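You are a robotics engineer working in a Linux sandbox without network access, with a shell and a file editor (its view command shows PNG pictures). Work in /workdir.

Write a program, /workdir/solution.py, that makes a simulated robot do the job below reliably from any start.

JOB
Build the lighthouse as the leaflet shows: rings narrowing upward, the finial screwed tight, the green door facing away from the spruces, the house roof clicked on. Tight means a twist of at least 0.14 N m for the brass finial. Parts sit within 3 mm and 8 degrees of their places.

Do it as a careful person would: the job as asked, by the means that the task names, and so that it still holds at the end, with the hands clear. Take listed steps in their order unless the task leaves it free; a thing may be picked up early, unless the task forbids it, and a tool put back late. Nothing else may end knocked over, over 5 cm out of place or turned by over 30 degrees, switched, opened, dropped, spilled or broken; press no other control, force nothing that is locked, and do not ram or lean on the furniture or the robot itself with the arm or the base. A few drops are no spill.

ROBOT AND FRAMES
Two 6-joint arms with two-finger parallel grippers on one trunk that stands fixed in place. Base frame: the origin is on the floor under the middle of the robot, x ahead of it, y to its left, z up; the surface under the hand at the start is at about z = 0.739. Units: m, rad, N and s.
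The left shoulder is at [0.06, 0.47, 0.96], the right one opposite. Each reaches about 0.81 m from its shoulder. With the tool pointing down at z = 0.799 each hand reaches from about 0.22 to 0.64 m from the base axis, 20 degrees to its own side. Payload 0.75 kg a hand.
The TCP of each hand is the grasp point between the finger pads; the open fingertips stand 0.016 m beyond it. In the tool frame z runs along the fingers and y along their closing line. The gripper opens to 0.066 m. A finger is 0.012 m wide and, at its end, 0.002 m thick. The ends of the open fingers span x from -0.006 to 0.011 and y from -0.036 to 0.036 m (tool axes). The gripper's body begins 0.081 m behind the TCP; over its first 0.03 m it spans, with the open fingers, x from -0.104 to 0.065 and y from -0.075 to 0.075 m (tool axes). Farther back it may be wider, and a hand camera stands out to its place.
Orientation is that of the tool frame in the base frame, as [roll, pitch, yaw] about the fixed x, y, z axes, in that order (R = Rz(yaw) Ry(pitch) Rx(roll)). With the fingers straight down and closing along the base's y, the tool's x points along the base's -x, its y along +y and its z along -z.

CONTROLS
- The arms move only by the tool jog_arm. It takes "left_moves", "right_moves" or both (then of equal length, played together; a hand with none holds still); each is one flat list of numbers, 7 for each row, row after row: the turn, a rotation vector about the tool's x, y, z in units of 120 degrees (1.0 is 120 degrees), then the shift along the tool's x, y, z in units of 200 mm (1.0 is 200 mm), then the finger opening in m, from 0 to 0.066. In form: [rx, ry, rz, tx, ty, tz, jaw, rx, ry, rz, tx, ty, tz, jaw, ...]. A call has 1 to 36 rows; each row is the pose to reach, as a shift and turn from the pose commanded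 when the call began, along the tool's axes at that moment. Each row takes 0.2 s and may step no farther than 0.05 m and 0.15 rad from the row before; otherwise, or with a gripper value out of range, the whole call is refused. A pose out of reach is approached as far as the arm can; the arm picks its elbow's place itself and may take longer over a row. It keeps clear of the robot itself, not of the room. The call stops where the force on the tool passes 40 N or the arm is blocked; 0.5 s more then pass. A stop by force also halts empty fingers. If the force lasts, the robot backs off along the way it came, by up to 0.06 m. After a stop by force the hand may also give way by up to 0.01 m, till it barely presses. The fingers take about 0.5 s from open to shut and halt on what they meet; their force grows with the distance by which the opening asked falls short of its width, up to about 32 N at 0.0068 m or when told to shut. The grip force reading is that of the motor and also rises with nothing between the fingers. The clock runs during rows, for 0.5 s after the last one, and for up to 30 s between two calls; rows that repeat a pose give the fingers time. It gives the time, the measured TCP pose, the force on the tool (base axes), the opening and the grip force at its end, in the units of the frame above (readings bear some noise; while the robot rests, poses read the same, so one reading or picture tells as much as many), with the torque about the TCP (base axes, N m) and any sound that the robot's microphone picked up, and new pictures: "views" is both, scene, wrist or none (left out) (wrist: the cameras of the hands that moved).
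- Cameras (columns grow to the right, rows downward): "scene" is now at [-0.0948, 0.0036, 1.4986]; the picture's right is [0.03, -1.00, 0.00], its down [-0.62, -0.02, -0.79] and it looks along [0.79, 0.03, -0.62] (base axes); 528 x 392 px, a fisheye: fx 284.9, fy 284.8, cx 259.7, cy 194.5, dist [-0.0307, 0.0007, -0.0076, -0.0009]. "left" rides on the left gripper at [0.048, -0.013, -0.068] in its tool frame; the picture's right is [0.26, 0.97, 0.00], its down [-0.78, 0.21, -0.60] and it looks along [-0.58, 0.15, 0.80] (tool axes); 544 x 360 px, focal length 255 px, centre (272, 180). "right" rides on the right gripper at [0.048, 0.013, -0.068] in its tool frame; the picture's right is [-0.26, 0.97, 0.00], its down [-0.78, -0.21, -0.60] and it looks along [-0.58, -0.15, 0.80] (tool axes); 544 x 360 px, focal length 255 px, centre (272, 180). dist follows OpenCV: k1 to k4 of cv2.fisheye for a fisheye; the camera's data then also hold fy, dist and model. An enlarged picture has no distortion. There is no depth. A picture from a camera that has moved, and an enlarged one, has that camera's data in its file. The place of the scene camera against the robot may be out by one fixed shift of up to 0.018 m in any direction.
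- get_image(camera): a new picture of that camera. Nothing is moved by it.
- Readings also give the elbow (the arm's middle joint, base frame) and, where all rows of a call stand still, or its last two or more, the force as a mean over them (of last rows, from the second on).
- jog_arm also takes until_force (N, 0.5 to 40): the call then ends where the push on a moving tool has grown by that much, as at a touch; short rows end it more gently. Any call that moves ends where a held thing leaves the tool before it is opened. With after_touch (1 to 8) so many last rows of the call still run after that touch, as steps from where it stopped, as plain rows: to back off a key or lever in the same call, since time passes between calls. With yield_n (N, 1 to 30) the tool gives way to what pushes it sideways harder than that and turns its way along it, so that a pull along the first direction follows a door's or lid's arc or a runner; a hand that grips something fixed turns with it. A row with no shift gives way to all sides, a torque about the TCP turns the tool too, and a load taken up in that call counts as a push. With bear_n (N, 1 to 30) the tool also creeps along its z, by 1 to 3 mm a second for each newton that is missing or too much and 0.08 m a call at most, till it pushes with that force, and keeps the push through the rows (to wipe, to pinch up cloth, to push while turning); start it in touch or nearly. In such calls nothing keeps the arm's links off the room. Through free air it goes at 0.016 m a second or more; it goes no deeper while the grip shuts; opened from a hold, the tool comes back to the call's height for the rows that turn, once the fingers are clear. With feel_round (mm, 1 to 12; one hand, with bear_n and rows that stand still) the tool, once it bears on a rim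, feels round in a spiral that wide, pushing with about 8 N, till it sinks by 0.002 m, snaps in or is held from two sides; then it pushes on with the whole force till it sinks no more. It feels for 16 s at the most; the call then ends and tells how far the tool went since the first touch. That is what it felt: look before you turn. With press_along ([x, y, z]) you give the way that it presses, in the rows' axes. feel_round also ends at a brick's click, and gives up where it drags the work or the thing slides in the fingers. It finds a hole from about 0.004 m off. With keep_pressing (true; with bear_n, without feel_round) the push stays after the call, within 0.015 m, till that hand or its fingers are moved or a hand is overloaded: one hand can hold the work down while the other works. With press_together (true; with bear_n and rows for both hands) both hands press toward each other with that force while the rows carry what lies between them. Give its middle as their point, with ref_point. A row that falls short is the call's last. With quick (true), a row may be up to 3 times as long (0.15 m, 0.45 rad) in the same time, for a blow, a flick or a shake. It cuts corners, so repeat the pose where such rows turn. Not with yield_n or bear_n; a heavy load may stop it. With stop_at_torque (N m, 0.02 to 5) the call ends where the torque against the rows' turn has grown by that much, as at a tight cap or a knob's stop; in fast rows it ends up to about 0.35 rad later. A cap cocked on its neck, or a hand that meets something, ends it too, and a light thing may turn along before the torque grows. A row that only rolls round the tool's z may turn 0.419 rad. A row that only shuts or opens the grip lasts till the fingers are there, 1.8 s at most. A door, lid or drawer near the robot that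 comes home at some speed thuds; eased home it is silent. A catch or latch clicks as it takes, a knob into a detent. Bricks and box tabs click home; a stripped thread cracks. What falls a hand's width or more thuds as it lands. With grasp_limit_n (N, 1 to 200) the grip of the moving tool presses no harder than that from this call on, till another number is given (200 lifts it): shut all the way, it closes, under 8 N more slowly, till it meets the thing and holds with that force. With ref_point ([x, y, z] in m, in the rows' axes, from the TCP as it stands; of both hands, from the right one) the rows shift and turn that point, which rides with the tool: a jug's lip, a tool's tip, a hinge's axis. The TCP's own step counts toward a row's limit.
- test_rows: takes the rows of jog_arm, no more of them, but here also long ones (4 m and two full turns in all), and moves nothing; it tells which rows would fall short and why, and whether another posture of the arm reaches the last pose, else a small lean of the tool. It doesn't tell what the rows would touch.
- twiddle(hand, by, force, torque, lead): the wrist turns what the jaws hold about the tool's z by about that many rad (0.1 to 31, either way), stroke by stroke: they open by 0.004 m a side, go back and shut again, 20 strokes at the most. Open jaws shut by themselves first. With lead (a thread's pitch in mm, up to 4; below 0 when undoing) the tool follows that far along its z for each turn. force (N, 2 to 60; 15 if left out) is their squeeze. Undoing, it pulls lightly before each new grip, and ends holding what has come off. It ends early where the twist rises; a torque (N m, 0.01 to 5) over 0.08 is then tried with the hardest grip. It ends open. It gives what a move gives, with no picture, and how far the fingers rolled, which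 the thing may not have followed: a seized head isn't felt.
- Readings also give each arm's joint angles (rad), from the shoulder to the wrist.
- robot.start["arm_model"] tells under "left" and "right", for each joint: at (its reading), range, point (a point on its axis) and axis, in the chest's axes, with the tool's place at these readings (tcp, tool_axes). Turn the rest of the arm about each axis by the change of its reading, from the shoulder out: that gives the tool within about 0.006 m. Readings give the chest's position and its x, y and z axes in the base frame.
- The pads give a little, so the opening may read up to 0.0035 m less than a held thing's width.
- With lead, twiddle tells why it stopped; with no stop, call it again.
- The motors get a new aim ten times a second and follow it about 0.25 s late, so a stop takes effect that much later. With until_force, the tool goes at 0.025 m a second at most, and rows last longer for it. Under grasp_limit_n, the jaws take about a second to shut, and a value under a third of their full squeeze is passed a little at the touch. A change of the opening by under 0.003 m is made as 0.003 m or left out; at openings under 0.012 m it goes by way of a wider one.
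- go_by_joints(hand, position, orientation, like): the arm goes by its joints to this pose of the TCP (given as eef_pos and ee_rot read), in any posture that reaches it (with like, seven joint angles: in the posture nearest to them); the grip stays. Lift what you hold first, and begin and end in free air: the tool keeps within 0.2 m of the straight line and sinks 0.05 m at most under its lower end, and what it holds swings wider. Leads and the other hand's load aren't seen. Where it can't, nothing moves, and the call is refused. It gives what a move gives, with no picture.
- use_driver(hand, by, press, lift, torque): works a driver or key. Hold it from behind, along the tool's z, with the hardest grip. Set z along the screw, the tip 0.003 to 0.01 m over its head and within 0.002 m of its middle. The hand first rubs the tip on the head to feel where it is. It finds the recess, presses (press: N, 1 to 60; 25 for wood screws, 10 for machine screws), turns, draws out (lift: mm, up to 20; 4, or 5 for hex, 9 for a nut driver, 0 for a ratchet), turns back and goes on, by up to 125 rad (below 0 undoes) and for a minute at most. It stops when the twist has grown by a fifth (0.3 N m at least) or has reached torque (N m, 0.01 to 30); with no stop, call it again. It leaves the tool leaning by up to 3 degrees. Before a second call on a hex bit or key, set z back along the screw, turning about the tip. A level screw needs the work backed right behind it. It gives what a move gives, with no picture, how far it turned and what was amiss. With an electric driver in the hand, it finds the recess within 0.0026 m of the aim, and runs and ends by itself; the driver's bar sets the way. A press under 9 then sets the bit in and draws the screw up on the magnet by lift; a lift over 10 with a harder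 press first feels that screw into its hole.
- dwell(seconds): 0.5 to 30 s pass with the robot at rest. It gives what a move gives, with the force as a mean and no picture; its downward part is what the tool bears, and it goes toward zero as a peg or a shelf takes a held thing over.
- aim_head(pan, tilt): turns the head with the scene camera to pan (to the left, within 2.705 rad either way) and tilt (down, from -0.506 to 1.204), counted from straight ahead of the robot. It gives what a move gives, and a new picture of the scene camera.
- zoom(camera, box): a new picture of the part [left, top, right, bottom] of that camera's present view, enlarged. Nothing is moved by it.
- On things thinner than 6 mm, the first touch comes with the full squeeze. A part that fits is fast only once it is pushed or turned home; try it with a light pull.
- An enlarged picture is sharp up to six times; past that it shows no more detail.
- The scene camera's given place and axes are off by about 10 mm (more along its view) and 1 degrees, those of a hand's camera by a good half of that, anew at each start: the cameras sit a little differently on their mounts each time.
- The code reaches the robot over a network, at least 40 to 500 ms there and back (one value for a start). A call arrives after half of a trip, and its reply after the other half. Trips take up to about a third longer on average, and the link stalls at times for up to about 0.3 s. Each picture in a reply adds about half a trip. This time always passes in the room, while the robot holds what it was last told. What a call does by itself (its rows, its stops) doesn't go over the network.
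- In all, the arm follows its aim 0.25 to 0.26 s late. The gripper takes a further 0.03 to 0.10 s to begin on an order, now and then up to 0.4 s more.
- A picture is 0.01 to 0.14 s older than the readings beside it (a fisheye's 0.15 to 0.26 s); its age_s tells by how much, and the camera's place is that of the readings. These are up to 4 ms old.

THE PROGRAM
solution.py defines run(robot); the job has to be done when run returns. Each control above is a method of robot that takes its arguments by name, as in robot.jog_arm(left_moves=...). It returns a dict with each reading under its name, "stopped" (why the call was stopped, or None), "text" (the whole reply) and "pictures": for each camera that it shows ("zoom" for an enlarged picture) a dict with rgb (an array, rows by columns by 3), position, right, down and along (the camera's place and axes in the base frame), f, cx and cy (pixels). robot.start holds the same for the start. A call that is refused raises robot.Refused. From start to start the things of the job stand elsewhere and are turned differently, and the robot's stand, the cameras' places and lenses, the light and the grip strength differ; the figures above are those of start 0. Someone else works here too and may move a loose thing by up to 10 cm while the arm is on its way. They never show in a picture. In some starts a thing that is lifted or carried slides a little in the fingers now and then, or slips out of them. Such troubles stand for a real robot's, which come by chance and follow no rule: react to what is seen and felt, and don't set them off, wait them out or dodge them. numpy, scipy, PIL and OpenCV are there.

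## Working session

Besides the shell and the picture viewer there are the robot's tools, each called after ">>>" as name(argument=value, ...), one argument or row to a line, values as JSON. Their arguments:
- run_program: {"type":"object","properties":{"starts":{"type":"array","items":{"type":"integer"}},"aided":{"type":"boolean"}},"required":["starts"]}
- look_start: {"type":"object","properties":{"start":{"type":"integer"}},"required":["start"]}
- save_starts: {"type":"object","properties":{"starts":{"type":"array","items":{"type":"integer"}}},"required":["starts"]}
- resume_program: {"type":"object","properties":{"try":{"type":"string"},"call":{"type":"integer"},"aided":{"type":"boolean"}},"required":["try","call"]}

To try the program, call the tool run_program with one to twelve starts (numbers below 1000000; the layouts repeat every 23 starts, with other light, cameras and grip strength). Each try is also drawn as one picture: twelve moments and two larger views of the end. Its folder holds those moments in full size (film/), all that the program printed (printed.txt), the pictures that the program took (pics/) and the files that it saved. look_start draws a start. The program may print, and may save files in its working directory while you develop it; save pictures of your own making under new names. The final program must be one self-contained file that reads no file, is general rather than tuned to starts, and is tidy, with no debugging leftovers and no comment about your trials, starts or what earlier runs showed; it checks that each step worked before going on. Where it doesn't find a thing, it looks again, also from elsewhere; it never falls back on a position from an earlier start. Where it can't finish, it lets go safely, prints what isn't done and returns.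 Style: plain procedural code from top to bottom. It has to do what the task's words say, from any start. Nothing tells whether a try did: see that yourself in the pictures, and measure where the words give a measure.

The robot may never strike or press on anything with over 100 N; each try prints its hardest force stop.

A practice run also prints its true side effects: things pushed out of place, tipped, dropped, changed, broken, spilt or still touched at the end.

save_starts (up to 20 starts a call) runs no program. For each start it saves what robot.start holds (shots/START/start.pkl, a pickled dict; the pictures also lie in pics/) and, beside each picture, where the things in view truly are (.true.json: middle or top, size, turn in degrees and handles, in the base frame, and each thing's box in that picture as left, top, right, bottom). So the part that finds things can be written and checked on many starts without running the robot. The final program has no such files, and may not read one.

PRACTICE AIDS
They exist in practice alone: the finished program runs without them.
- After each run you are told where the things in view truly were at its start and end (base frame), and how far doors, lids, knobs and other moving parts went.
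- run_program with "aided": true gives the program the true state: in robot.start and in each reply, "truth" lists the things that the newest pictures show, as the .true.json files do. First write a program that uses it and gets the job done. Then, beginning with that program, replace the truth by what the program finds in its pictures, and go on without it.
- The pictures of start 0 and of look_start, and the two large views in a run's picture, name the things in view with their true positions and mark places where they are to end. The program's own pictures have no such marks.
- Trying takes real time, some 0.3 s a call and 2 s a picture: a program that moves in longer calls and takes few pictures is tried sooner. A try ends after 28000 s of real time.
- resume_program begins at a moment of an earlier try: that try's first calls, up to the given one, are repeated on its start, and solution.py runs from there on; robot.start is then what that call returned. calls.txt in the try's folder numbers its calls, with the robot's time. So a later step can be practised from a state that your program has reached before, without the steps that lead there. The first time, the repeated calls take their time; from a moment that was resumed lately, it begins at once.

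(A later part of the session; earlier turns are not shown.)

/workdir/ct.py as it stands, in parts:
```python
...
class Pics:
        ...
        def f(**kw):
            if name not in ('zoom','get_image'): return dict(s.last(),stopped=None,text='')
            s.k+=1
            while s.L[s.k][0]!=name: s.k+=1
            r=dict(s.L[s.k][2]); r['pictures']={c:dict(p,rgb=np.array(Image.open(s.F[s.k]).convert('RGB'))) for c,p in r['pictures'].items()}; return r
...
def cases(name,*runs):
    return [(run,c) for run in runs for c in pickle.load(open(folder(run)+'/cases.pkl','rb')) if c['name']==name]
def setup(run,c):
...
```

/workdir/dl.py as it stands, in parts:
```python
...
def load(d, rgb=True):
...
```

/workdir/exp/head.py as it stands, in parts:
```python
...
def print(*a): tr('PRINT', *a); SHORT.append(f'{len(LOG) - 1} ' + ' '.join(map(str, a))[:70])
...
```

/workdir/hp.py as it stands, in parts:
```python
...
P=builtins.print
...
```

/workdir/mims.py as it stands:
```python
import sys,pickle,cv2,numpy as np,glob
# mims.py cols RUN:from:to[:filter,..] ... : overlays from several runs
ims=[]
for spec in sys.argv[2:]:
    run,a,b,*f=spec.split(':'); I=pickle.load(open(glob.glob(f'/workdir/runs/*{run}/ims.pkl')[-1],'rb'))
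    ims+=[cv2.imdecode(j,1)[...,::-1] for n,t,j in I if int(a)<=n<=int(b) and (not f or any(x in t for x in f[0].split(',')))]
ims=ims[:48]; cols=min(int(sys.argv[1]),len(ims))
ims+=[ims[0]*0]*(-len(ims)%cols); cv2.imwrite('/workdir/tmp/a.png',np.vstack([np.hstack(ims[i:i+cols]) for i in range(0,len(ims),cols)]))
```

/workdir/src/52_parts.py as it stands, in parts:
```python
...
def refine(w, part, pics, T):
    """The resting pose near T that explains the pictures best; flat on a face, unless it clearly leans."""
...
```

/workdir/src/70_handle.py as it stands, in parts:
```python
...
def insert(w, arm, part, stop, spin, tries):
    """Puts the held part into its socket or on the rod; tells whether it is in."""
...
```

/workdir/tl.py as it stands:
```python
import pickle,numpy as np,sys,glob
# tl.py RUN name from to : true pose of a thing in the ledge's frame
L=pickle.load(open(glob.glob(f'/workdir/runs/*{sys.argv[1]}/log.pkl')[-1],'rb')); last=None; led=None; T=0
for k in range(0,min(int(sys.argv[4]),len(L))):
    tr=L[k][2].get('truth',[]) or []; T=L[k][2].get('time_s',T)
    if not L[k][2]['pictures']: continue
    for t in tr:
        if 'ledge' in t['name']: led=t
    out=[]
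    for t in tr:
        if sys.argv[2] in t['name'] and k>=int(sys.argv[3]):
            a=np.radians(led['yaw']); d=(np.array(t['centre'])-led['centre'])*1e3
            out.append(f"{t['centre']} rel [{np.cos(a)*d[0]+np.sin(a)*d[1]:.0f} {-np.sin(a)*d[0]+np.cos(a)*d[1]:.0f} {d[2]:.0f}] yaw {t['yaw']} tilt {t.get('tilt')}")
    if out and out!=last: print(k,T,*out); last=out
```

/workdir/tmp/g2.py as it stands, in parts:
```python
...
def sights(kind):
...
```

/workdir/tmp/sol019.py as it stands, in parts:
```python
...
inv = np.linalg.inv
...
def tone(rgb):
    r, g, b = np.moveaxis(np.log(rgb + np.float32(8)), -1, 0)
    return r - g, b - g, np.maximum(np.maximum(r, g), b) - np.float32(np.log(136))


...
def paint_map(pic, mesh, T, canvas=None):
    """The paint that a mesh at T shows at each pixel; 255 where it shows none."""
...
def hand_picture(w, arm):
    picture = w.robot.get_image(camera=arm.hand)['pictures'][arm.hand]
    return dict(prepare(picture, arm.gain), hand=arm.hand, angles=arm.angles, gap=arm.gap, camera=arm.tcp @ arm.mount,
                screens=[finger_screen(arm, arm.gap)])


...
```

View /workdir/tmp/a.png

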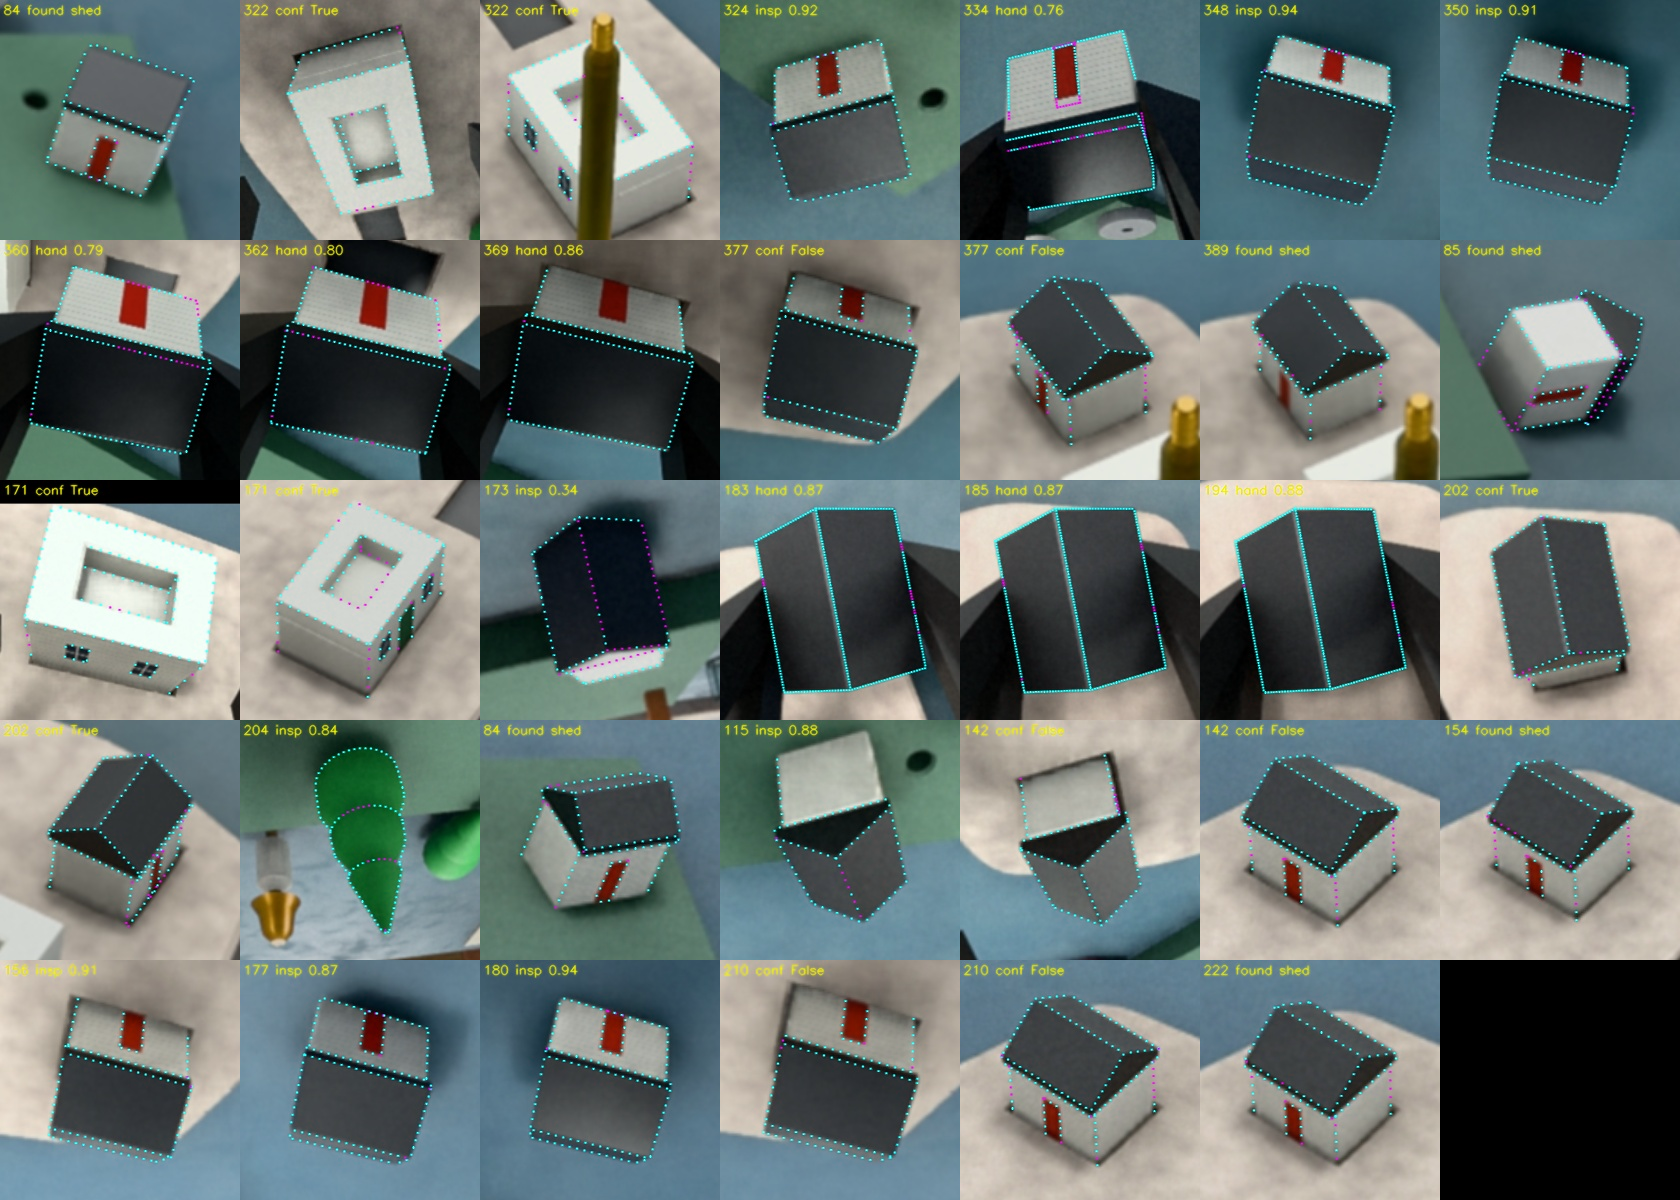

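```bash
cd /workdir; t() { awk -v a=$2 -v b=$3 '$1>=a && $1<=b' runs/020_start$1/trace.txt | grep -v "  on \|appr\| sits " | cut -c1-${4:-140}; }; echo == 6; t 6 84 115 330 | grep -v "found\|plan"; echo == 2; t 2 103 160; echo; t 2 425 600 | head -70
```

```text
== 6
84 ===== shed 201s
84 tow right [-165.   60.    0.] [ -0.    0.  -51.2] over 1.24>0.06
91 grip 0.0 () gap 9.2 off [-0.5  0.3  0.4] F [-5.  -4.4  2.6]
92    ~ jog_arm stopped in row 36 (right hand): the held thing left the tool; the commanded pose is now the measured one
92 PRINT shed: stopped in row 36 (right hand): the held thing left the tool; the commanded pose is now the measured one
94 let go [0. 0. 0.] rot [-0.  0. -0.] F [ 0.5  2.2 -0.4] M [-0.03, -0.05, -0.04] roll -0.024 gap 0.0 grip 25.5
96 grip 0.066 () gap 65.7 off [-0.8  0.4 -0.5] F [ 0.6  2.8 -2.2]
113 PRINT ledge moved 164.5
113 towed off by [ 44.3 -22.5  -0. ] [-0. -0. 11.] [0.604, 0.508]
115 inspect [-0.7 -0.8 -0.3] [-0.  -0.   0.2] 0.88 tilt 0
== 2
103 PRINT ledge moved 6.0
114 towed off by [ 0.3 -1.1  0. ] [ 0.  -0.   0.1] [0.479, 0.624]
114 plan shed 5.5  g0.1r46>-12R g0.5r-55>30G0
116 inspect [-0.8  1.6  0.9] [ 0.  -0.  -0.1] 0.80 tilt 144
116 plan shed 5.5  g0.1r46>-12R g0.5r-55>30G0
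122 grip 0.0 () gap 28.5 off [ 0.4  1.5 -0.2] F [-2.6  0.7  2.4]
126 inhand [-0.8 -0.3  1.1] [-0.2 -1.2 -0.8] 0.93
127 enter q [1.07, 0.59, 1.6, -0.19, 1.07, 2.23] give 0.69
132 let go [-0.7 -0.2  0.7] rot [-0.1 -0.2 -0. ] F [ 0.2 -0.6  4.6] M [-0.09, -0.03, -0.05] roll -0.045 gap 28.5 grip 32.8
134 grip 0.054359077185974464 () gap 54.7 off [ 1.3 -0.7 -0.3] F [-0.5 -0.5 -0.6]
135 plan shed 1.9  g0.5r-55>30G0
138 inspect [-0.3  1.2  2.1] [-151.4  -76.9   -0.9] 0.33 tilt 85
138 PRINT shed: it is not where it was
157 found shed [290.5 -82.7 753.9] tilt 85 0.81
157 found spruce [ 500.9 -169.1  760.7] tilt 100 0.82
157 plan shed 1.9  g0.5r-55>30G0
159 inspect [ 1.8 -4.4  2.5] [ 0.1  0.1 -0.1] 0.08 tilt 85
159 plan shed 1.9  g0.5r-55>30G0

427 grip 0.0 () gap 55.4 off [-0.4 -0.8  0.4] F [-2.1 -0.5  1.1]
431 inhand [-0.8 -0.2 -0.2] [-0.7 -0.   0.1] 0.90
431 seat [ 0.3 -1.   0. ] [ 0.1 -0.1 -0.1] [(173, 0.77), (230, 0.76)]
433 inhand [ 0.  0. -0.] [-0.1  0.1 -0.1] 0.88
433 seat [ 0.2 -1.  -0.2] [ 0.1 -0.  -0.2] [(145, 0.71), (159, 0.73)]
433 enter q [0.94, 0.83, 1.01, 0.01, 1.17, -0.19] give 1.19
449    ~ jog_arm heard: snap
449 let go [ 6.  12.2 42.4] rot [ 3.5 -2.   0.1] F [-5.9 -7.2 26.3] M [-0.12, 0.19, 0.14] roll 0.116 gap 55.4 grip 32.8
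451 grip 0.066 () gap 65.9 off [-0.2 -0.5 -1. ] F [2.2 2.8 0.3]
457 confirm True [0.91, 0.92]
457 ===== chimney 863s
457 plan chimney 6.6  g1.5r30>-60R g0.0r15>15G0
459 inspect [-0.2  0.  -0.8] [-0.  0.  0.] 0.97 tilt 90
459 plan chimney 7.9  g0.5r0>0R g0.5l-23>68G0
461 inspect [1.1 0.2 1.2] [ 0.  -0.  -0.1] 0.89 tilt 90
461 plan chimney 6.2  g1.5r30>-60R g0.0r15>15G0
467 grip 0.0 () gap 10.6 off [ 0.7 -0.2 -0.7] F [ 1.6 -0.6  9.2]
471 inhand [-1.4 -0.9  3.1] [ 3.4 -2.9  1.3] 0.84
472 enter q [1.02, 0.68, 1.73, -0.89, 1.4, 2.5] give 0.64
477 let go [0.5 1.  1.4] rot [-0.1  0.1  0.3] F [-3.1 -3.9  3.8] M [-0.06, 0.01, -0.07] roll -0.003 gap 10.6 grip 33.2
479 grip 0.03545810332502908 () gap 35.5 off [-0.   0.6 -0.7] F [ 0.8  0.9 -0.8]
480 plan chimney 0.5  g0.0r15>15G0
482 inspect [-0.5  5.6  0.7] [  93.2 -154.    -0. ] 0.96 tilt 180
482 plan chimney 9.4  g0.5r-60>30R g0.5r-23>68G0
484 inspect [ 2.1 -4.9 -0.4] [  95.7 -152.4    0. ] 0.99 tilt 0
484 plan chimney 0.5  g0.0r15>15G0
490 grip 0.0 () gap 10.6 off [0.5 0.4 1.5] F [-1.3 -1.   1.6]
494 inhand [-1.7 -0.6  0.4] [-1.1  0.5  0.9] 0.61
494 seat [ 0.1 -1.5 -0.1] [ 0.4 -0.2  0.1] [(215, 0.8), (141, 0.71)]
496 inhand [ 1.9  0.5 -2.2] [ 0.2 -1.6 -0.1] 0.58
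496 seat [-0.9 -1.2  0.1] [ 0.6 -0.5 -0.1] [(182, 0.89), (180, 0.75)]
496 enter q [1.03, 0.86, 0.87, -0.26, 1.37, -1.63] give 1.17
517 inhand [-1.4 -1.6  0.8] [ 3.9 -2.5  4.2] 0.58
519 inhand [ 1.6  0.3 -1.1] [-0.   2.1  1.2] 0.61
519 seat [ 0.7 -0.5  0.3] [ 0.6 -0.1  0. ] [(174, 0.89), (171, 0.71)]
521 inhand [-3.1 -0.5  4. ] [-1.4  2.1 -3. ] 0.63
521 seat [ 1.  -0.2  0.4] [ 0.5 -0.1  0.1] [(157, 0.89), (171, 0.78)]
521 enter q [1.05, 0.95, 0.72, -0.29, 1.5, -1.71] give 1.16
528 inhand [-1.8 -0.4  1.6] [-0.9 -1.3 -0.4] 0.57
530 inhand [ 1.2 -0.  -0.5] [ 0.1  2.2 -0. ] 0.58
530 seat [0.1 0.  0.3] [ 0.4 -0.5 -0. ] [(165, 0.9), (180, 0.76)]
532 inhand [-0.2  0.1  0.3] [ 0.2 -0.   0.7] 0.61
532 seat [ 0.3 -0.1  0.5] [ 0.4 -0.3  0. ] [(171, 0.89), (180, 0.76)]
532 enter q [1.03, 0.9, 0.79, -0.25, 1.44, -1.68] give 1.16
541 inhand [ 3.1  0.6 -4.3] [ 2.3 -2.5  2.3] 0.59
543 inhand [-2.3 -0.6  2.8] [-0.8  1.8 -1.4] 0.60
543 seat [ 0.2 -0.3  0.4] [ 0.4 -0.5  0. ] [(189, 0.9), (143, 0.71)]
545 inhand [-0.6  0.1  1. ] [-1.2  0.3 -1.2] 0.60
545 seat [0.1 0.1 0.2] [ 0.4 -0.4  0. ] [(173, 0.88), (179, 0.78)]
545 enter q [1.03, 0.93, 0.74, -0.26, 1.49, -1.7] give 1.15
553 inhand [ 2.9  0.8 -4. ] [ 1.1 -2.5  1.7] 0.58
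554 PRINT chimney: it does not go in
559 inhand [-1.7 -0.6  2.4] [0.4 1.6 0.1] 0.64
560 enter q [0.56, 0.52, 1.64, 0.06, 1.24, -0.07] give 0.58
566 let go [1.5 1.6 0.2] rot [ 0.1 -0.5 -0.1] F [ 0.1 -0.2  1.3] M [-0.03, 0.01, -0.04] roll -0.045 gap 10.6 grip 32.9
568 grip 0.039458103325029074 () gap 39.4 off [ 0.  -0.1 -0.2] F [-0.6 -0.4 -0.6]
573 plan chimney 0.5  g0.0r15>15G0
575 inspect [-0.3  3.5  0.9] [152.7  95.3  -0. ] 0.95 tilt 180
575 plan chimney 9.4  g0.5r-60>30R g0.5r-23>68G0
577 inspect [ 2.1 -4.2 -0.6] [150.5  98.8  -0. ] 0.98 tilt 0
577 plan chimney 0.5  g0.0r15>15G0
583 grip 0.0 () gap 10.6 off [-0.5 -0.3  1.2] F [1.6 1.2 3.4]
587 inhand [ 1.  -0.1 -1.7] [-0.9 -1.3  0.4] 0.62
587 seat [ 1.  -0.4  0.5] [ 0.1 -0.1  0.1] [(215, 0.79), (139, 0.72)]
589 inhand [ 0.4 -0.  -0.4] [ 0.4  0.1 -0.2] 0.60
589 seat [ 0.6 -0.3  0.1] [ 0.4 -0.3 -0.1] [(191, 0.88), (180, 0.75)]
589 enter q [1.05, 0.88, 0.87, -0.29, 1.37, -1.6] give 1.17
596 inhand [-0.8 -0.3  0.2] [ 0.2 -1.9  1.2] 0.54
598 inhand [0.6 0.2 0.2] [-0.6  2.2 -0.1] 0.61
598 seat [ 0.6 -0.4  0.2] [ 0.7 -0.  -0.1] [(181, 0.89), (172, 0.73)]
```

```bash
cd /workdir && cat st.py | head -30; for s in 2 4 6 9; do python3 st.py 020_start$s; done
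```

```text
import sys,re,glob
# st.py RUNPREFIX : insertion summary. per enter: tries as a(pproach) s(depth before>after sweep)
for f in sorted(glob.glob(f'/workdir/runs/{sys.argv[1]}*/trace.txt')):
    out=f.split('/')[-2]+':'; z=0; on=False
    for l in open(f):
        if '=====' in l: n=l.split('===== ')[1].split(); out+=' | '+(n[0][:5] if len(n)<4 else n[0][0]+n[1][0])+' '
        if 'enter q' in l: out+='['; on=True
        if 'let go' in l or 'inhand' in l: on=False
        if on and ' appr ' in l: out+='a'; z=float(re.search(r'\[(.*?)\]',l)[1].split()[2])
        m=re.search(r' on (\S+) \[(.*?)\]',l)
        if on and m:
            z2=float(m[2].split()[2])
            if float(m[1])==0 and out[-1]=='a': out+=f'({z:.0f}>{z2:.0f})'.replace('-0','0')
            z=z2
    print(out)
020_start2: | shed [a[a | spruc [a[aa(-1>-2)a(-1>-2) | spruc [aa(1>0)a(-2>-3) | bell [a[a | spruc [a(1>0)a(0>-3) | house [a(-2>-3) | roof [a | chimn [a[a(0>0)a(0>0)a[a[a[a[a[a[a(0>0)a | plint [a(2>-2) | lr [a | lw [a | mr [a | mw [a | sr [a | sw [a | galle [a | lens [a | windo [a[a | dome [a
020_start4: | spruc [a(0>-3) | spruc [a(0>-1)a(0>0)a(0>-5) | spruc [a[a | house [a(0>-1)a | shed [a[a | bell [a(-1>-4) | roof [aa(-1>-6) | chimn [aa(-3>-6)[a[a | plint [a | lr [a[a | lw [a(-1>-3) | mr [a | mw [a | sr [a(-1>-2)a[aa(-3>-5) | sw [a | galle [a | lens [a | windo [a(1>1)a(1>1)a(1>1)[a(0>0)a(0>-1) | dome [a(0>0)
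020_start6: | shed [a[a[a[a[a[a[aa(-3>-4)[a | house [a(0>-3) | bell [a | spruc [a(-1>-2) | spruc [a | spruc [a | roof [a | chimn [aa[aa(-2>-3)a(-3>-2)a(-2>-2) | plint [a | lr [a | lw [a | mr [a | mw [a | sr [a | sw [a | galle [a[a(0>-2)a(5>2)a | lens [a | windo [aa(-2>-2)a(-2>-2)[a(0>-3)[a | dome [a(-1>-5)
020_start9: | house [a[a(0>-3) | shed [a | spruc [a(0>-3) | spruc [a | spruc [a | bell [a | roof [a | chimn [a | plint [a | lr [a | lw [a | mr [a | mw [a | sr [a | sw [a | galle [a | lens [a | windo [a | dome [a
```

```bash
cd /workdir && cat > tt.sh <<'EOF'
#!/bin/bash
# tt.sh RUN from to [width] [exclude-regex]
awk -v a=$2 -v b=$3 '$1>=a && $1<=b' /workdir/runs/*$1/trace.txt | grep -Ev "${5:-XXXX}" | sed 's/  */ /g; s/\[ /[/g; s/\. / /g; s/\.\]/]/g' | cut -c1-${4:-120}
EOF
chmod +x tt.sh; ./tt.sh 020_start2 521 553 90 "seat|inhand"; python3 tl.py 020_start2 chimney 480 625; python3 mims.py 7 020_start2:482:484 020_start2:494:553:hand 020_start2:138:165:insp,shed 020_start4:216:216 020_start4:267:267 020_start9:404:404
```

```text
521 enter q [1.05, 0.95, 0.72, -0.29, 1.5, -1.71] give 1.16
524 appr [0.7 1 3.7] aim [0 0] rot [0.2 -0.1 -0.1] F [0.7 2 2.1]
525 on -2.3 [0.3 0.2 -0.5] lag -0.7 F [2.4 2.1 1 ]
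526 on -2.3 [-0.3 -0.6 -4.1] lag -1.9 F [1.5 1.8 2.7]
527 on -4.6 [0.1 -0.3 -4.4] lag 2.4 F [0.3 2.5 11.9]
528 sits False [-1.1 0.5 9.2] [-0.1 1.6 0.2]
529 on 24.1 [0.3 0.2 15.9] lag -1.4 F [1.9 3.6 -1.3]
532 enter q [1.03, 0.9, 0.79, -0.25, 1.44, -1.68] give 1.16
535 appr [-0.7 -1.8 0.8] aim [-0.3 -0.4] rot [-0.4 0.3 -0.1] F [-3.6 -5.9 0.4]
536 on -2.3 [0.7 0.3 -2.5] lag -2.7 F [1.9 2.7 1.2]
537 on -2.3 [0.6 0.6 -3.3] lag -1.1 F [1.2 1.3 1.6]
538 on -4.7 [0.6 0.6 -6.1] lag 0.7 F [-1.9 -3.1 3.8]
539 on -4.6 [0.7 0.7 -6.1] lag 5.3 F [-2.8 -3.3 5.2]
540 on -4.7 [1.6 2 -5.7] lag 10.3 F [-2.4 0.2 12.6]
541 sits False [3.4 0.8 15 ] [4.3 0.4 -1.6]
542 on 18.1 [-0.4 -1 -0.9] lag -2.9 F [-1 -1.6 -2.5]
545 enter q [1.03, 0.93, 0.74, -0.26, 1.49, -1.7] give 1.15
548 appr [-1 -0.5 -0.6] aim [0 0] rot [-0.2 0.2 -0.1] F [-1.5 -1.3 0.9]
549 on -2.3 [-1 -0.5 -0.8] lag -1.0 F [-2.8 -4.3 -0.3]
550 on -2.3 [-0.9 -0.6 -1.5] lag 0.6 F [-1.2 -1.7 0.6]
551 on -2.3 [-1.2 -0.9 -4.6] lag -0.1 F [-3.4 -4.7 0.8]
552 on -4.6 [0.2 1.4 -5.2] lag 3.8 F [1.3 3.7 9.5]
553 sits False [1.5 -0.1 15.1] [2.4 1.5 -1.2]
482 1001.0 [0.396, -0.242, 0.779] rel [106 -245 -76] yaw 34.0 tilt 180
494 1060.0 [0.392, -0.03, 0.897] rel [10 -56 42] yaw 153.0 tilt 179
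496 1062.3 [0.406, -0.004, 0.858] rel [11 -27 3] yaw 155.0 tilt 179
517 1096.5 [0.406, -0.005, 0.832] rel [11 -28 -23] yaw 155.0 tilt 178
519 1099.0 [0.406, -0.007, 0.848] rel [12 -30 -7] yaw 154.0 tilt 178
521 1101.3 [0.405, -0.005, 0.854] rel [10 -28 -1] yaw 158.0 tilt 175
528 1110.8 [0.408, -0.006, 0.836] rel [14 -28 -19] yaw 156.0 tilt 178
530 1113.5 [0.409, -0.005, 0.856] rel [14 -27 1] yaw 156.0 tilt 178
532 1115.6 [0.407, -0.006, 0.857] rel [13 -28 2] yaw 156.0 tilt 178
541 1126.8 [0.41, -0.004, 0.837] rel [15 -25 -18] yaw 157.0 tilt 179
543 1129.0 [0.408, -0.007, 0.841] rel [14 -29 -14] yaw 157.0 tilt 178
545 1131.2 [0.406, -0.006, 0.859] rel [12 -29 4] yaw 157.0 tilt 176
553 1141.3 [0.408, -0.004, 0.836] rel [13 -26 -19] yaw 156.0 tilt 178
559 1160.8 [0.372, -0.261, 0.862] rel [93 -273 7] yaw 34.0 tilt 176
573 1189.7 [0.396, -0.244, 0.779] rel [107 -247 -76] yaw 33.0 tilt 180
587 1253.5 [0.392, -0.032, 0.896] rel [11 -58 41] yaw 153.0 tilt 180
589 1255.9 [0.406, -0.002, 0.854] rel [10 -25 -1] yaw 154.0 tilt 178
596 1264.3 [0.407, -0.004, 0.832] rel [12 -27 -23] yaw 154.0 tilt 179
598 1266.8 [0.408, -0.004, 0.846] rel [13 -26 -9] yaw 154.0 tilt 179
600 1268.9 [0.407, -0.003, 0.853] rel [11 -26 -2] yaw 155.0 tilt 179
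615 1291.9 [0.408, -0.002, 0.821] rel [12 -24 -34] yaw 154.0 tilt 178
619 1297.6 [0.408, -0.003, 0.821] rel [12 -25 -34] yaw 154.0 tilt 180
```

View /workdir/tmp/a.png

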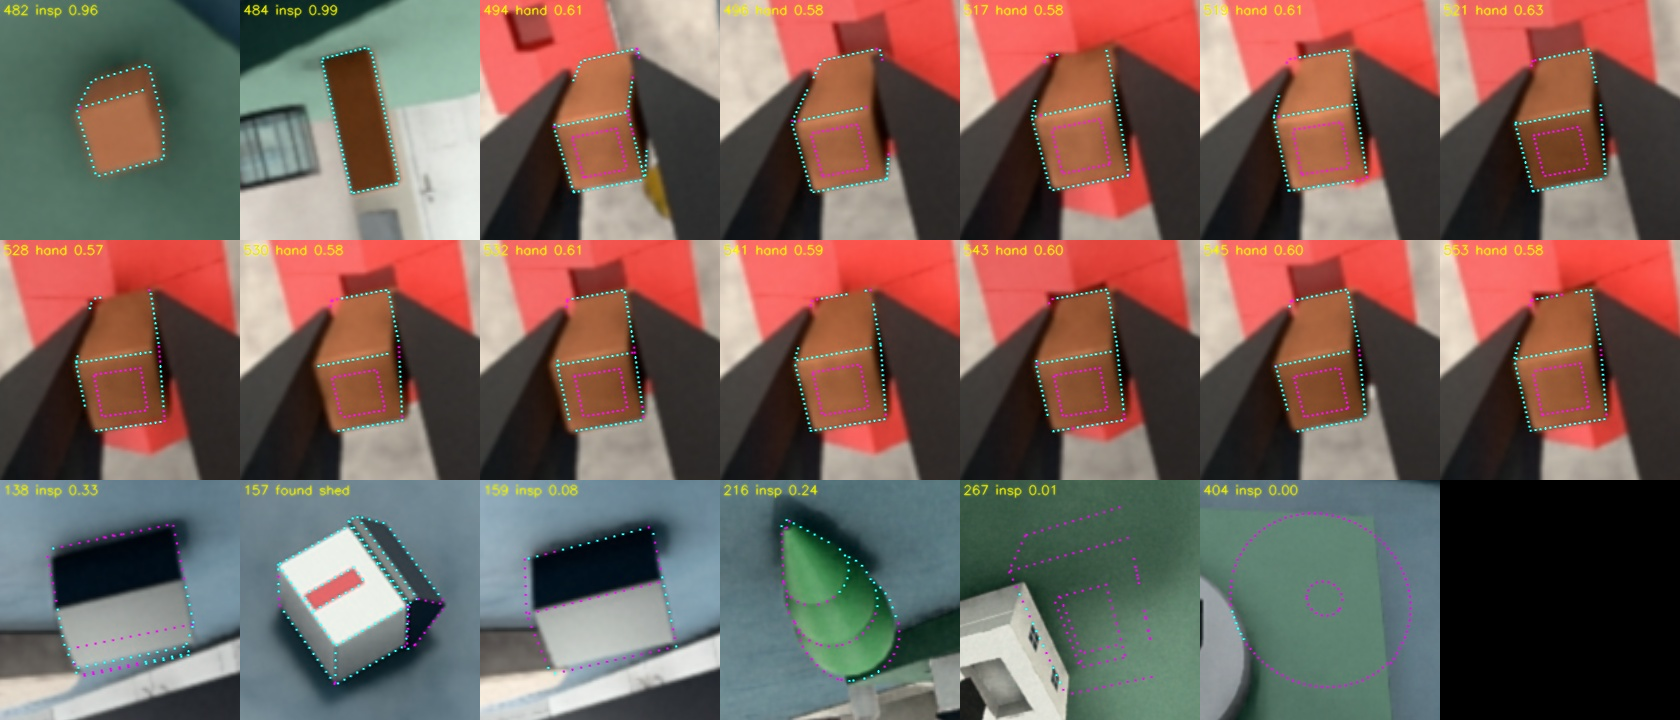

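```bash
cd /workdir && cat > fin.py <<'EOF'
import sys,pickle,glob,numpy as np
# fin.py RUNPREFIX : last true poses relative to the ledge (aided runs); prints only oddities
for d in sorted(glob.glob(f'/workdir/runs/{sys.argv[1]}*')):
    L=pickle.load(open(d+'/log.pkl','rb')); T={}
    for l in L:
        if l[2]['pictures']:
            for t in l[2].get('truth') or []: T[t['name']]=t
    print(d.split('/')[-1],[(n,t['tilt']) for n,t in T.items() if t['tilt']>2])
EOF
python3 fin.py 019; python3 fin.py 020
cat > tmp/c4.py <<'EOF'
import sys; sys.path.insert(0,'/workdir')
from ct import *
for run,call,paint in (('020_start2',138,BLACK),('020_start9',173,BLACK),('020_start4',216,GREEN)):
    c=[c for r,c in cases('inspect',run) if c['call']==call-1][0]
    w,arm,part=setup(run,c); pic=hand_picture(w,arm); f=S.refine(w,part,[*part.seen,pic],part.T)
    m=cv2.erode(np.uint8(paint_map(pic,part.mesh,inv(pic['camera'])@f.T)==paint),np.ones((5,5)))>0
    P(run,call,np.round(arm.gain,2).tolist(),np.percentile(pic['rgb'][m],50,axis=0),np.round(np.percentile(np.array(tone(pic['rgb'][m])),[10,50,90],axis=1).T,2).tolist(), f.sights[-1]['support'])
EOF
python3 tmp/c4.py; cat src/30_fit.py
```

```text
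019_start0 []
019_start3 []
019_start5 [('brick chimney', 90)]
019_start7 []
020_start2 [('brick chimney', 180)]
020_start4 []
020_start6 []
020_start9 []
020_start2 138 [0.98, 1.0, 0.99] [149.4 154.1 152.4] [[-0.83, -0.03, -0.02], [-0.02, -0.01, 0.4], [-1.44, 0.18, 0.32]] 0.4436892121603512
020_start9 173 [0.95, 1.0, 0.99] [10.2 18.5 27.9] [[-0.55, -0.34, -0.1], [0.14, 0.29, 0.39], [-1.47, -1.33, -1.13]] 0.5461790309867534
020_start4 216 [1.12, 1.0, 0.97] [ 85.5 146.7  95.1] [[-0.99, -0.52, -0.4], [-0.57, -0.42, -0.34], [-0.38, 0.13, 0.24]] 0.4436911989454224
# ---------------------------------------------------------------- fitting shapes to pictures


def pixels(pic, points):
    """Columns and rows of points given in the camera's frame."""
    return points[..., :2] / np.maximum(points[..., 2:], 1e-4) * pic['f'] + pic['centre']


def inside(pic, uv, margin=2):
    h, w = pic['rgb'].shape[:2]
    return (uv[..., 0] > margin) & (uv[..., 1] > margin) & (uv[..., 0] < w - 1 - margin) & (uv[..., 1] < h - 1 - margin)


def sample(image, uv):
    uv = np.ascontiguousarray(uv, np.float32)
    return cv2.remap(image, uv, None, cv2.INTER_LINEAR, borderMode=cv2.BORDER_REPLICATE)


def cross(a, b):
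    return a[..., [1, 2, 0]] * b[..., [2, 0, 1]] - a[..., [2, 0, 1]] * b[..., [1, 2, 0]]


def hidden(points, mesh, T):
    """Which points (camera frame) have some thickness of the mesh at T in front of them."""
    V = apply(T, mesh['V'])
    flat, spots = V[:, :2] / np.maximum(V[:, 2:], 1e-4), points[:, :2] / points[:, 2:]
    near = ((spots >= flat.min(0)) & (spots <= flat.max(0))).all(1) & (points[:, 2] > V[:, 2].min())
    if not near.any():
        return near
    corners = flat[mesh['F']]
    A = V[mesh['F'][((corners.max(1) >= spots[near].min(0)) & (corners.min(1) <= spots[near].max(0))).all(1)]]
    planes = cross(A, np.roll(A, -1, axis=1))
    volume = (planes[:, 0] * A[:, 2]).sum(1)
    p = points[near] + 1e-7 * np.array([0.7, 1.3, 0])
    s = [(planes[:, k] * np.sign(volume)[:, None]) @ p.T for k in range(3)]
    face, point = np.nonzero((s[0] > 0) & (s[1] > 0) & (s[2] > 0))
    share = np.abs(volume[face]) / (s[0][face, point] + s[1][face, point] + s[2][face, point])
    depth = np.bincount(point, -np.sign(volume[face]) * np.maximum(1 - share, 0), len(p)) * norm(p, axis=1)
    near[near] = depth > 0.4 * MM
    return near


def outline(pic, mesh, T, others=(), count=250):
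    """Points along the visible contours and creases of a mesh, with their normals in the picture."""
    V = apply(T, mesh['V'])
    facing = -(unit(mesh['N'] @ T[:3, :3].T) * unit(V[mesh['F'][:, 0]])).sum(1)[mesh['sides']]
    contour = facing.prod(1) < 0
    ids = np.flatnonzero((contour | (mesh['sharp'] & (facing.min(1) > 0.1))) & (V[mesh['edges'], 2].min(1) > 0.01))
    ends = pixels(pic, V[mesh['edges'][ids]])
    run = np.concatenate([[0], np.cumsum(norm(ends[:, 1] - ends[:, 0], axis=1))])
    at = np.arange(0.7, run[-1], max(2.0, run[-1] / 5000))
    k = np.searchsorted(run, at) - 1
    t = (at - run[k]) / (run[k + 1] - run[k])
    shown = np.flatnonzero(inside(pic, ends[k, 0] + t[:, None] * (ends[k, 1] - ends[k, 0])))
    stride = len(shown) // (2 * count) + 1
    k, t = k[shown[::stride]], t[shown[::stride]]
    a, b = mesh['edges'][ids[k]].T
    t = t * V[a, 2] / (t * V[a, 2] + (1 - t) * V[b, 2])
    points = mesh['V'][a] + t[:, None] * (mesh['V'][b] - mesh['V'][a])
    wire = mesh['paint'][mesh['sides'][ids[k], 0]] == WIRE  # a wire has two contours, and does not show before its own part
    seen = ~hidden(apply(T, points) * (1 + wire[:, None]), mesh, T) & ~(wire & (np.arange(len(k)) % 2 > 0))
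    whole = max(seen.sum(), 1) * len(at) / max(len(shown), 1)
    for other, U in others:
        seen[seen] = ~hidden(apply(T, points[seen]), other, U)
    k, t, points = k[seen], t[seen], points[seen]
    e = ids[k]
    front = facing[e].argmax(1)
    face, back = mesh['sides'][e, front], mesh['sides'][e, 1 - front]
    uv = pixels(pic, apply(T, points))
    normal = unit(ends[k, 1] - ends[k, 0]) @ [[0, 1], [-1, 0]]
    inward = pixels(pic, apply(T, points * 0.99 + 0.01 * mesh['V'][mesh['F'][face]].mean(1))) - uv
    normal *= np.where((normal * inward).sum(1) > 0, -1, 1)[:, None]
    return dict(points=points, uv=uv, normal=normal, edge=e, t=t, inner=mesh['paint'][face],
                outer=np.where(contour[e], -1, mesh['paint'][back]), spacing=stride * max(2.0, run[-1] / 5000),
                pixel=np.abs(V[:, 2].mean()) / pic['f'], share=len(k) / max(whole, 1))


def edge_worth(line, before, after):
    """How well the colours on the two sides of edges go with an outline's paints."""
    inner, outer = line['inner'][:, None], line['outer'][:, None]
    beyond = likeness(tone(after), np.where(outer < 0, inner, outer))
    worth = (0.04 + 0.96 * likeness(tone(before), inner)) * np.where(outer < 0, 1 - 0.6 * beyond, 0.1 + 0.9 * beyond)
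    return np.where(inner == WIRE, 1, worth)


def edge_strength(line, before, at, after):
    """The step in colour across edges, which counts more in the dark; for wires, how much they stand out from both sides."""
    ridge = np.abs(at - np.clip(at, np.minimum(before, after), np.maximum(before, after)))
    ridge, step, light = (v @ np.ones(3, np.float32) for v in (ridge, (after - before) ** 2, before + after))
    return np.where(line['inner'][:, None] == WIRE, ridge, np.sqrt(step)) / np.minimum(0.25 + light / 800, 1)


def find_edges(pic, line, reach):
    """For each outline point, the offsets and worths of the three likeliest edges along its normal."""
    steps = np.arange(-int(reach) - 2, int(reach) + 3)
    normal = line['normal'][:, None]
    rays, along = line['uv'][:, None] + steps[:, None] * normal, normal @ [[0, 1], [-1, 0]]
    span = np.where(line['inner'] == WIRE, max(2.0, 1.4 * MM / line['pixel']), 1)[:, None, None]
    colours = [sum(sample(pic['rgb'], rays + k * span * normal + j * along) for j in (-1, 0, 1)) / 3 for k in range(-2, 3)]
    strength = edge_strength(line, *colours[1:4])
    left, mid, right = strength[:, :-2], strength[:, 1:-1], strength[:, 2:]
    worth = (mid >= left) * (mid > right) * mid ** 2 / (mid ** 2 + 20 ** 2) * edge_worth(line, colours[0], colours[4])[:, 1:-1]
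    offset = steps[1:-1] + np.clip((right - left) / np.maximum(4 * mid - 2 * left - 2 * right, 1e-6), -0.5, 0.5)
    best = np.argsort(-worth, axis=1)[:, :3]
    return np.take_along_axis(offset, best, 1), np.take_along_axis(worth, best, 1)


def match(sight, T, slack):
    """Distances (px) from the outline at T to the edges found, their weights, and their slopes against T."""
    pic, line = sight['pic'], sight['line']
    P = apply(T, line['points'])
    gaps = sight['offset'] - ((pixels(pic, P) - line['uv']) * line['normal']).sum(1)[:, None]
    noise = np.hypot(0.5, 0.12 * MM * pic['f'] / P[:, 2])
    chance = sight['worth'] * np.exp(-0.5 * gaps ** 2 / (slack ** 2 + 2 * noise[:, None] ** 2))
    best = chance.argmax(1)
    gap, chance = gaps[np.arange(len(P)), best], chance.max(1)
    sight['hit'] = chance / (chance + 0.15) * 1.15
    sight['support'] = sight['hit'].mean()
    weight = sight['hit'] / noise ** 2 * min(1, 40 / len(P)) / (1 + 0.2 * slack ** 2)
    pull = np.column_stack([line['normal'], -(line['normal'] * P[:, :2]).sum(1) / P[:, 2]]) * pic['f'] / P[:, 2:]
    slope = pull[:, :, None] * np.column_stack([line['points'], np.ones(len(P))])[:, None]
    return gap, weight, slope.reshape(-1, 12)


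def fit(sights, sigma, reaches=(10, 5, 3), x=None):
    """Corrections x, of prior spread sigma, that lay meshes on the edges in their pictures.

    A sight holds pic, mesh, place (x -> pose in the camera's frame) and what may hide the mesh;
    it is given the support that its outline finds. Returns x and its covariance.
    """
    sigma = np.asarray(sigma, float)
    x = np.zeros(len(sigma)) if x is None else np.array(x, float)
    for reach in reaches:
        live = []
        for s in sights:
            T = s['place'](x)
            s['line'], s['support'] = outline(s['pic'], s['mesh'], T, s.get('others', ()), s.get('count', 250)), 0.0
            s['hit'] = np.zeros(len(s['line']['uv']))
            if len(s['hit']) >= 8:
                s['offset'], s['worth'] = find_edges(s['pic'], s['line'], reach * s.get('wider', 1))
                s['moves'] = np.zeros((12, len(x)))
                for k in s.get('free', range(len(x))):
                    s['moves'][:, k] = (s['place'](x + 1e-6 * (np.arange(len(x)) == k)) - T)[:3].ravel() / 1e-6
                live.append(s)
        for slack in (0.6 * reach, 0.4 * reach, 0.25 * reach, 0.2 * reach):
            H, g = np.diag(sigma ** -2), -x / sigma ** 2
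            for s in live:
                gap, weight, slope = match(s, s['place'](x), slack * s.get('wider', 1))
                J = slope @ s['moves']
                H, g = H + J.T @ (J * weight[:, None]), g + J.T @ (gap * weight)
            x = x + np.linalg.solve(H, g)
    return x, inv(H)


def filling(pic, mesh, T, others):
    """How well, from 0 to 1, the colours on the visible faces of a mesh go with their paints, and the area of these."""
    points, face = surface(mesh['V'], mesh['F'], 3.5 * MM)
    P = apply(T, points)
    area = -((mesh['N'][face] @ T[:3, :3].T) * unit(P)).sum(1) * (3.5 * MM) ** 2
    seen = (area > 0) & inside(pic, pixels(pic, P)) & (mesh['paint'][face] != WIRE)
    for other, U in [(mesh, T), *others]:
        seen[seen] = ~hidden(P[seen], other, U)
    if not seen.any():
        return 1.0, 0.0
    alike = likeness(tone(sample(pic['rgb'], pixels(pic, P[None, seen]))[0]), mesh['paint'][face[seen]])
    return np.average(alike, weights=area[seen]), area[seen].sum()


def slide(pic, mesh, T, reach, depth=0.0, others=(), cells=14):
    """The best score of an outline against edges of its paint, and T moved there, by up to reach across the view and depth along it."""
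    line = outline(pic, mesh, T, others, 40)
    if len(line['uv']) < 8:
        return 0.0, T
    P = apply(T, line['points'])
    k = max(1, round(reach / line['pixel'] / cells))
    across, along = (np.arange(-int(r / cell), int(r / cell) + 1) * cell for r, cell in ((reach, k * line['pixel']), (depth, 2 * k * line['pixel'])))
    grid = np.stack(np.meshgrid(across, across, along), -1).reshape(-1, 3)
    moves = grid @ shortest_turn(Z, P.mean(0)).T
    if k not in pic:
        pic[k] = cv2.resize(pic['rgb'], None, fx=1 / k, fy=1 / k, interpolation=cv2.INTER_AREA)
    uv = (pixels(pic, P[:, None] + moves) + 0.5) / k - 0.5
    colours = [sample(pic[k], uv + side * line['normal'][:, None]) for side in (-1.2, 0, 1.2)]
    step = edge_strength(line, *colours) ** 2
    score = (step / (step + 30 ** 2) * edge_worth(line, colours[0], colours[2])).mean(0)
    score *= 1 - 0.1 * ((grid / [reach, reach, depth + MM]) ** 2).sum(1)
    return score.max(), shifted(T, moves[score.argmax()])
```

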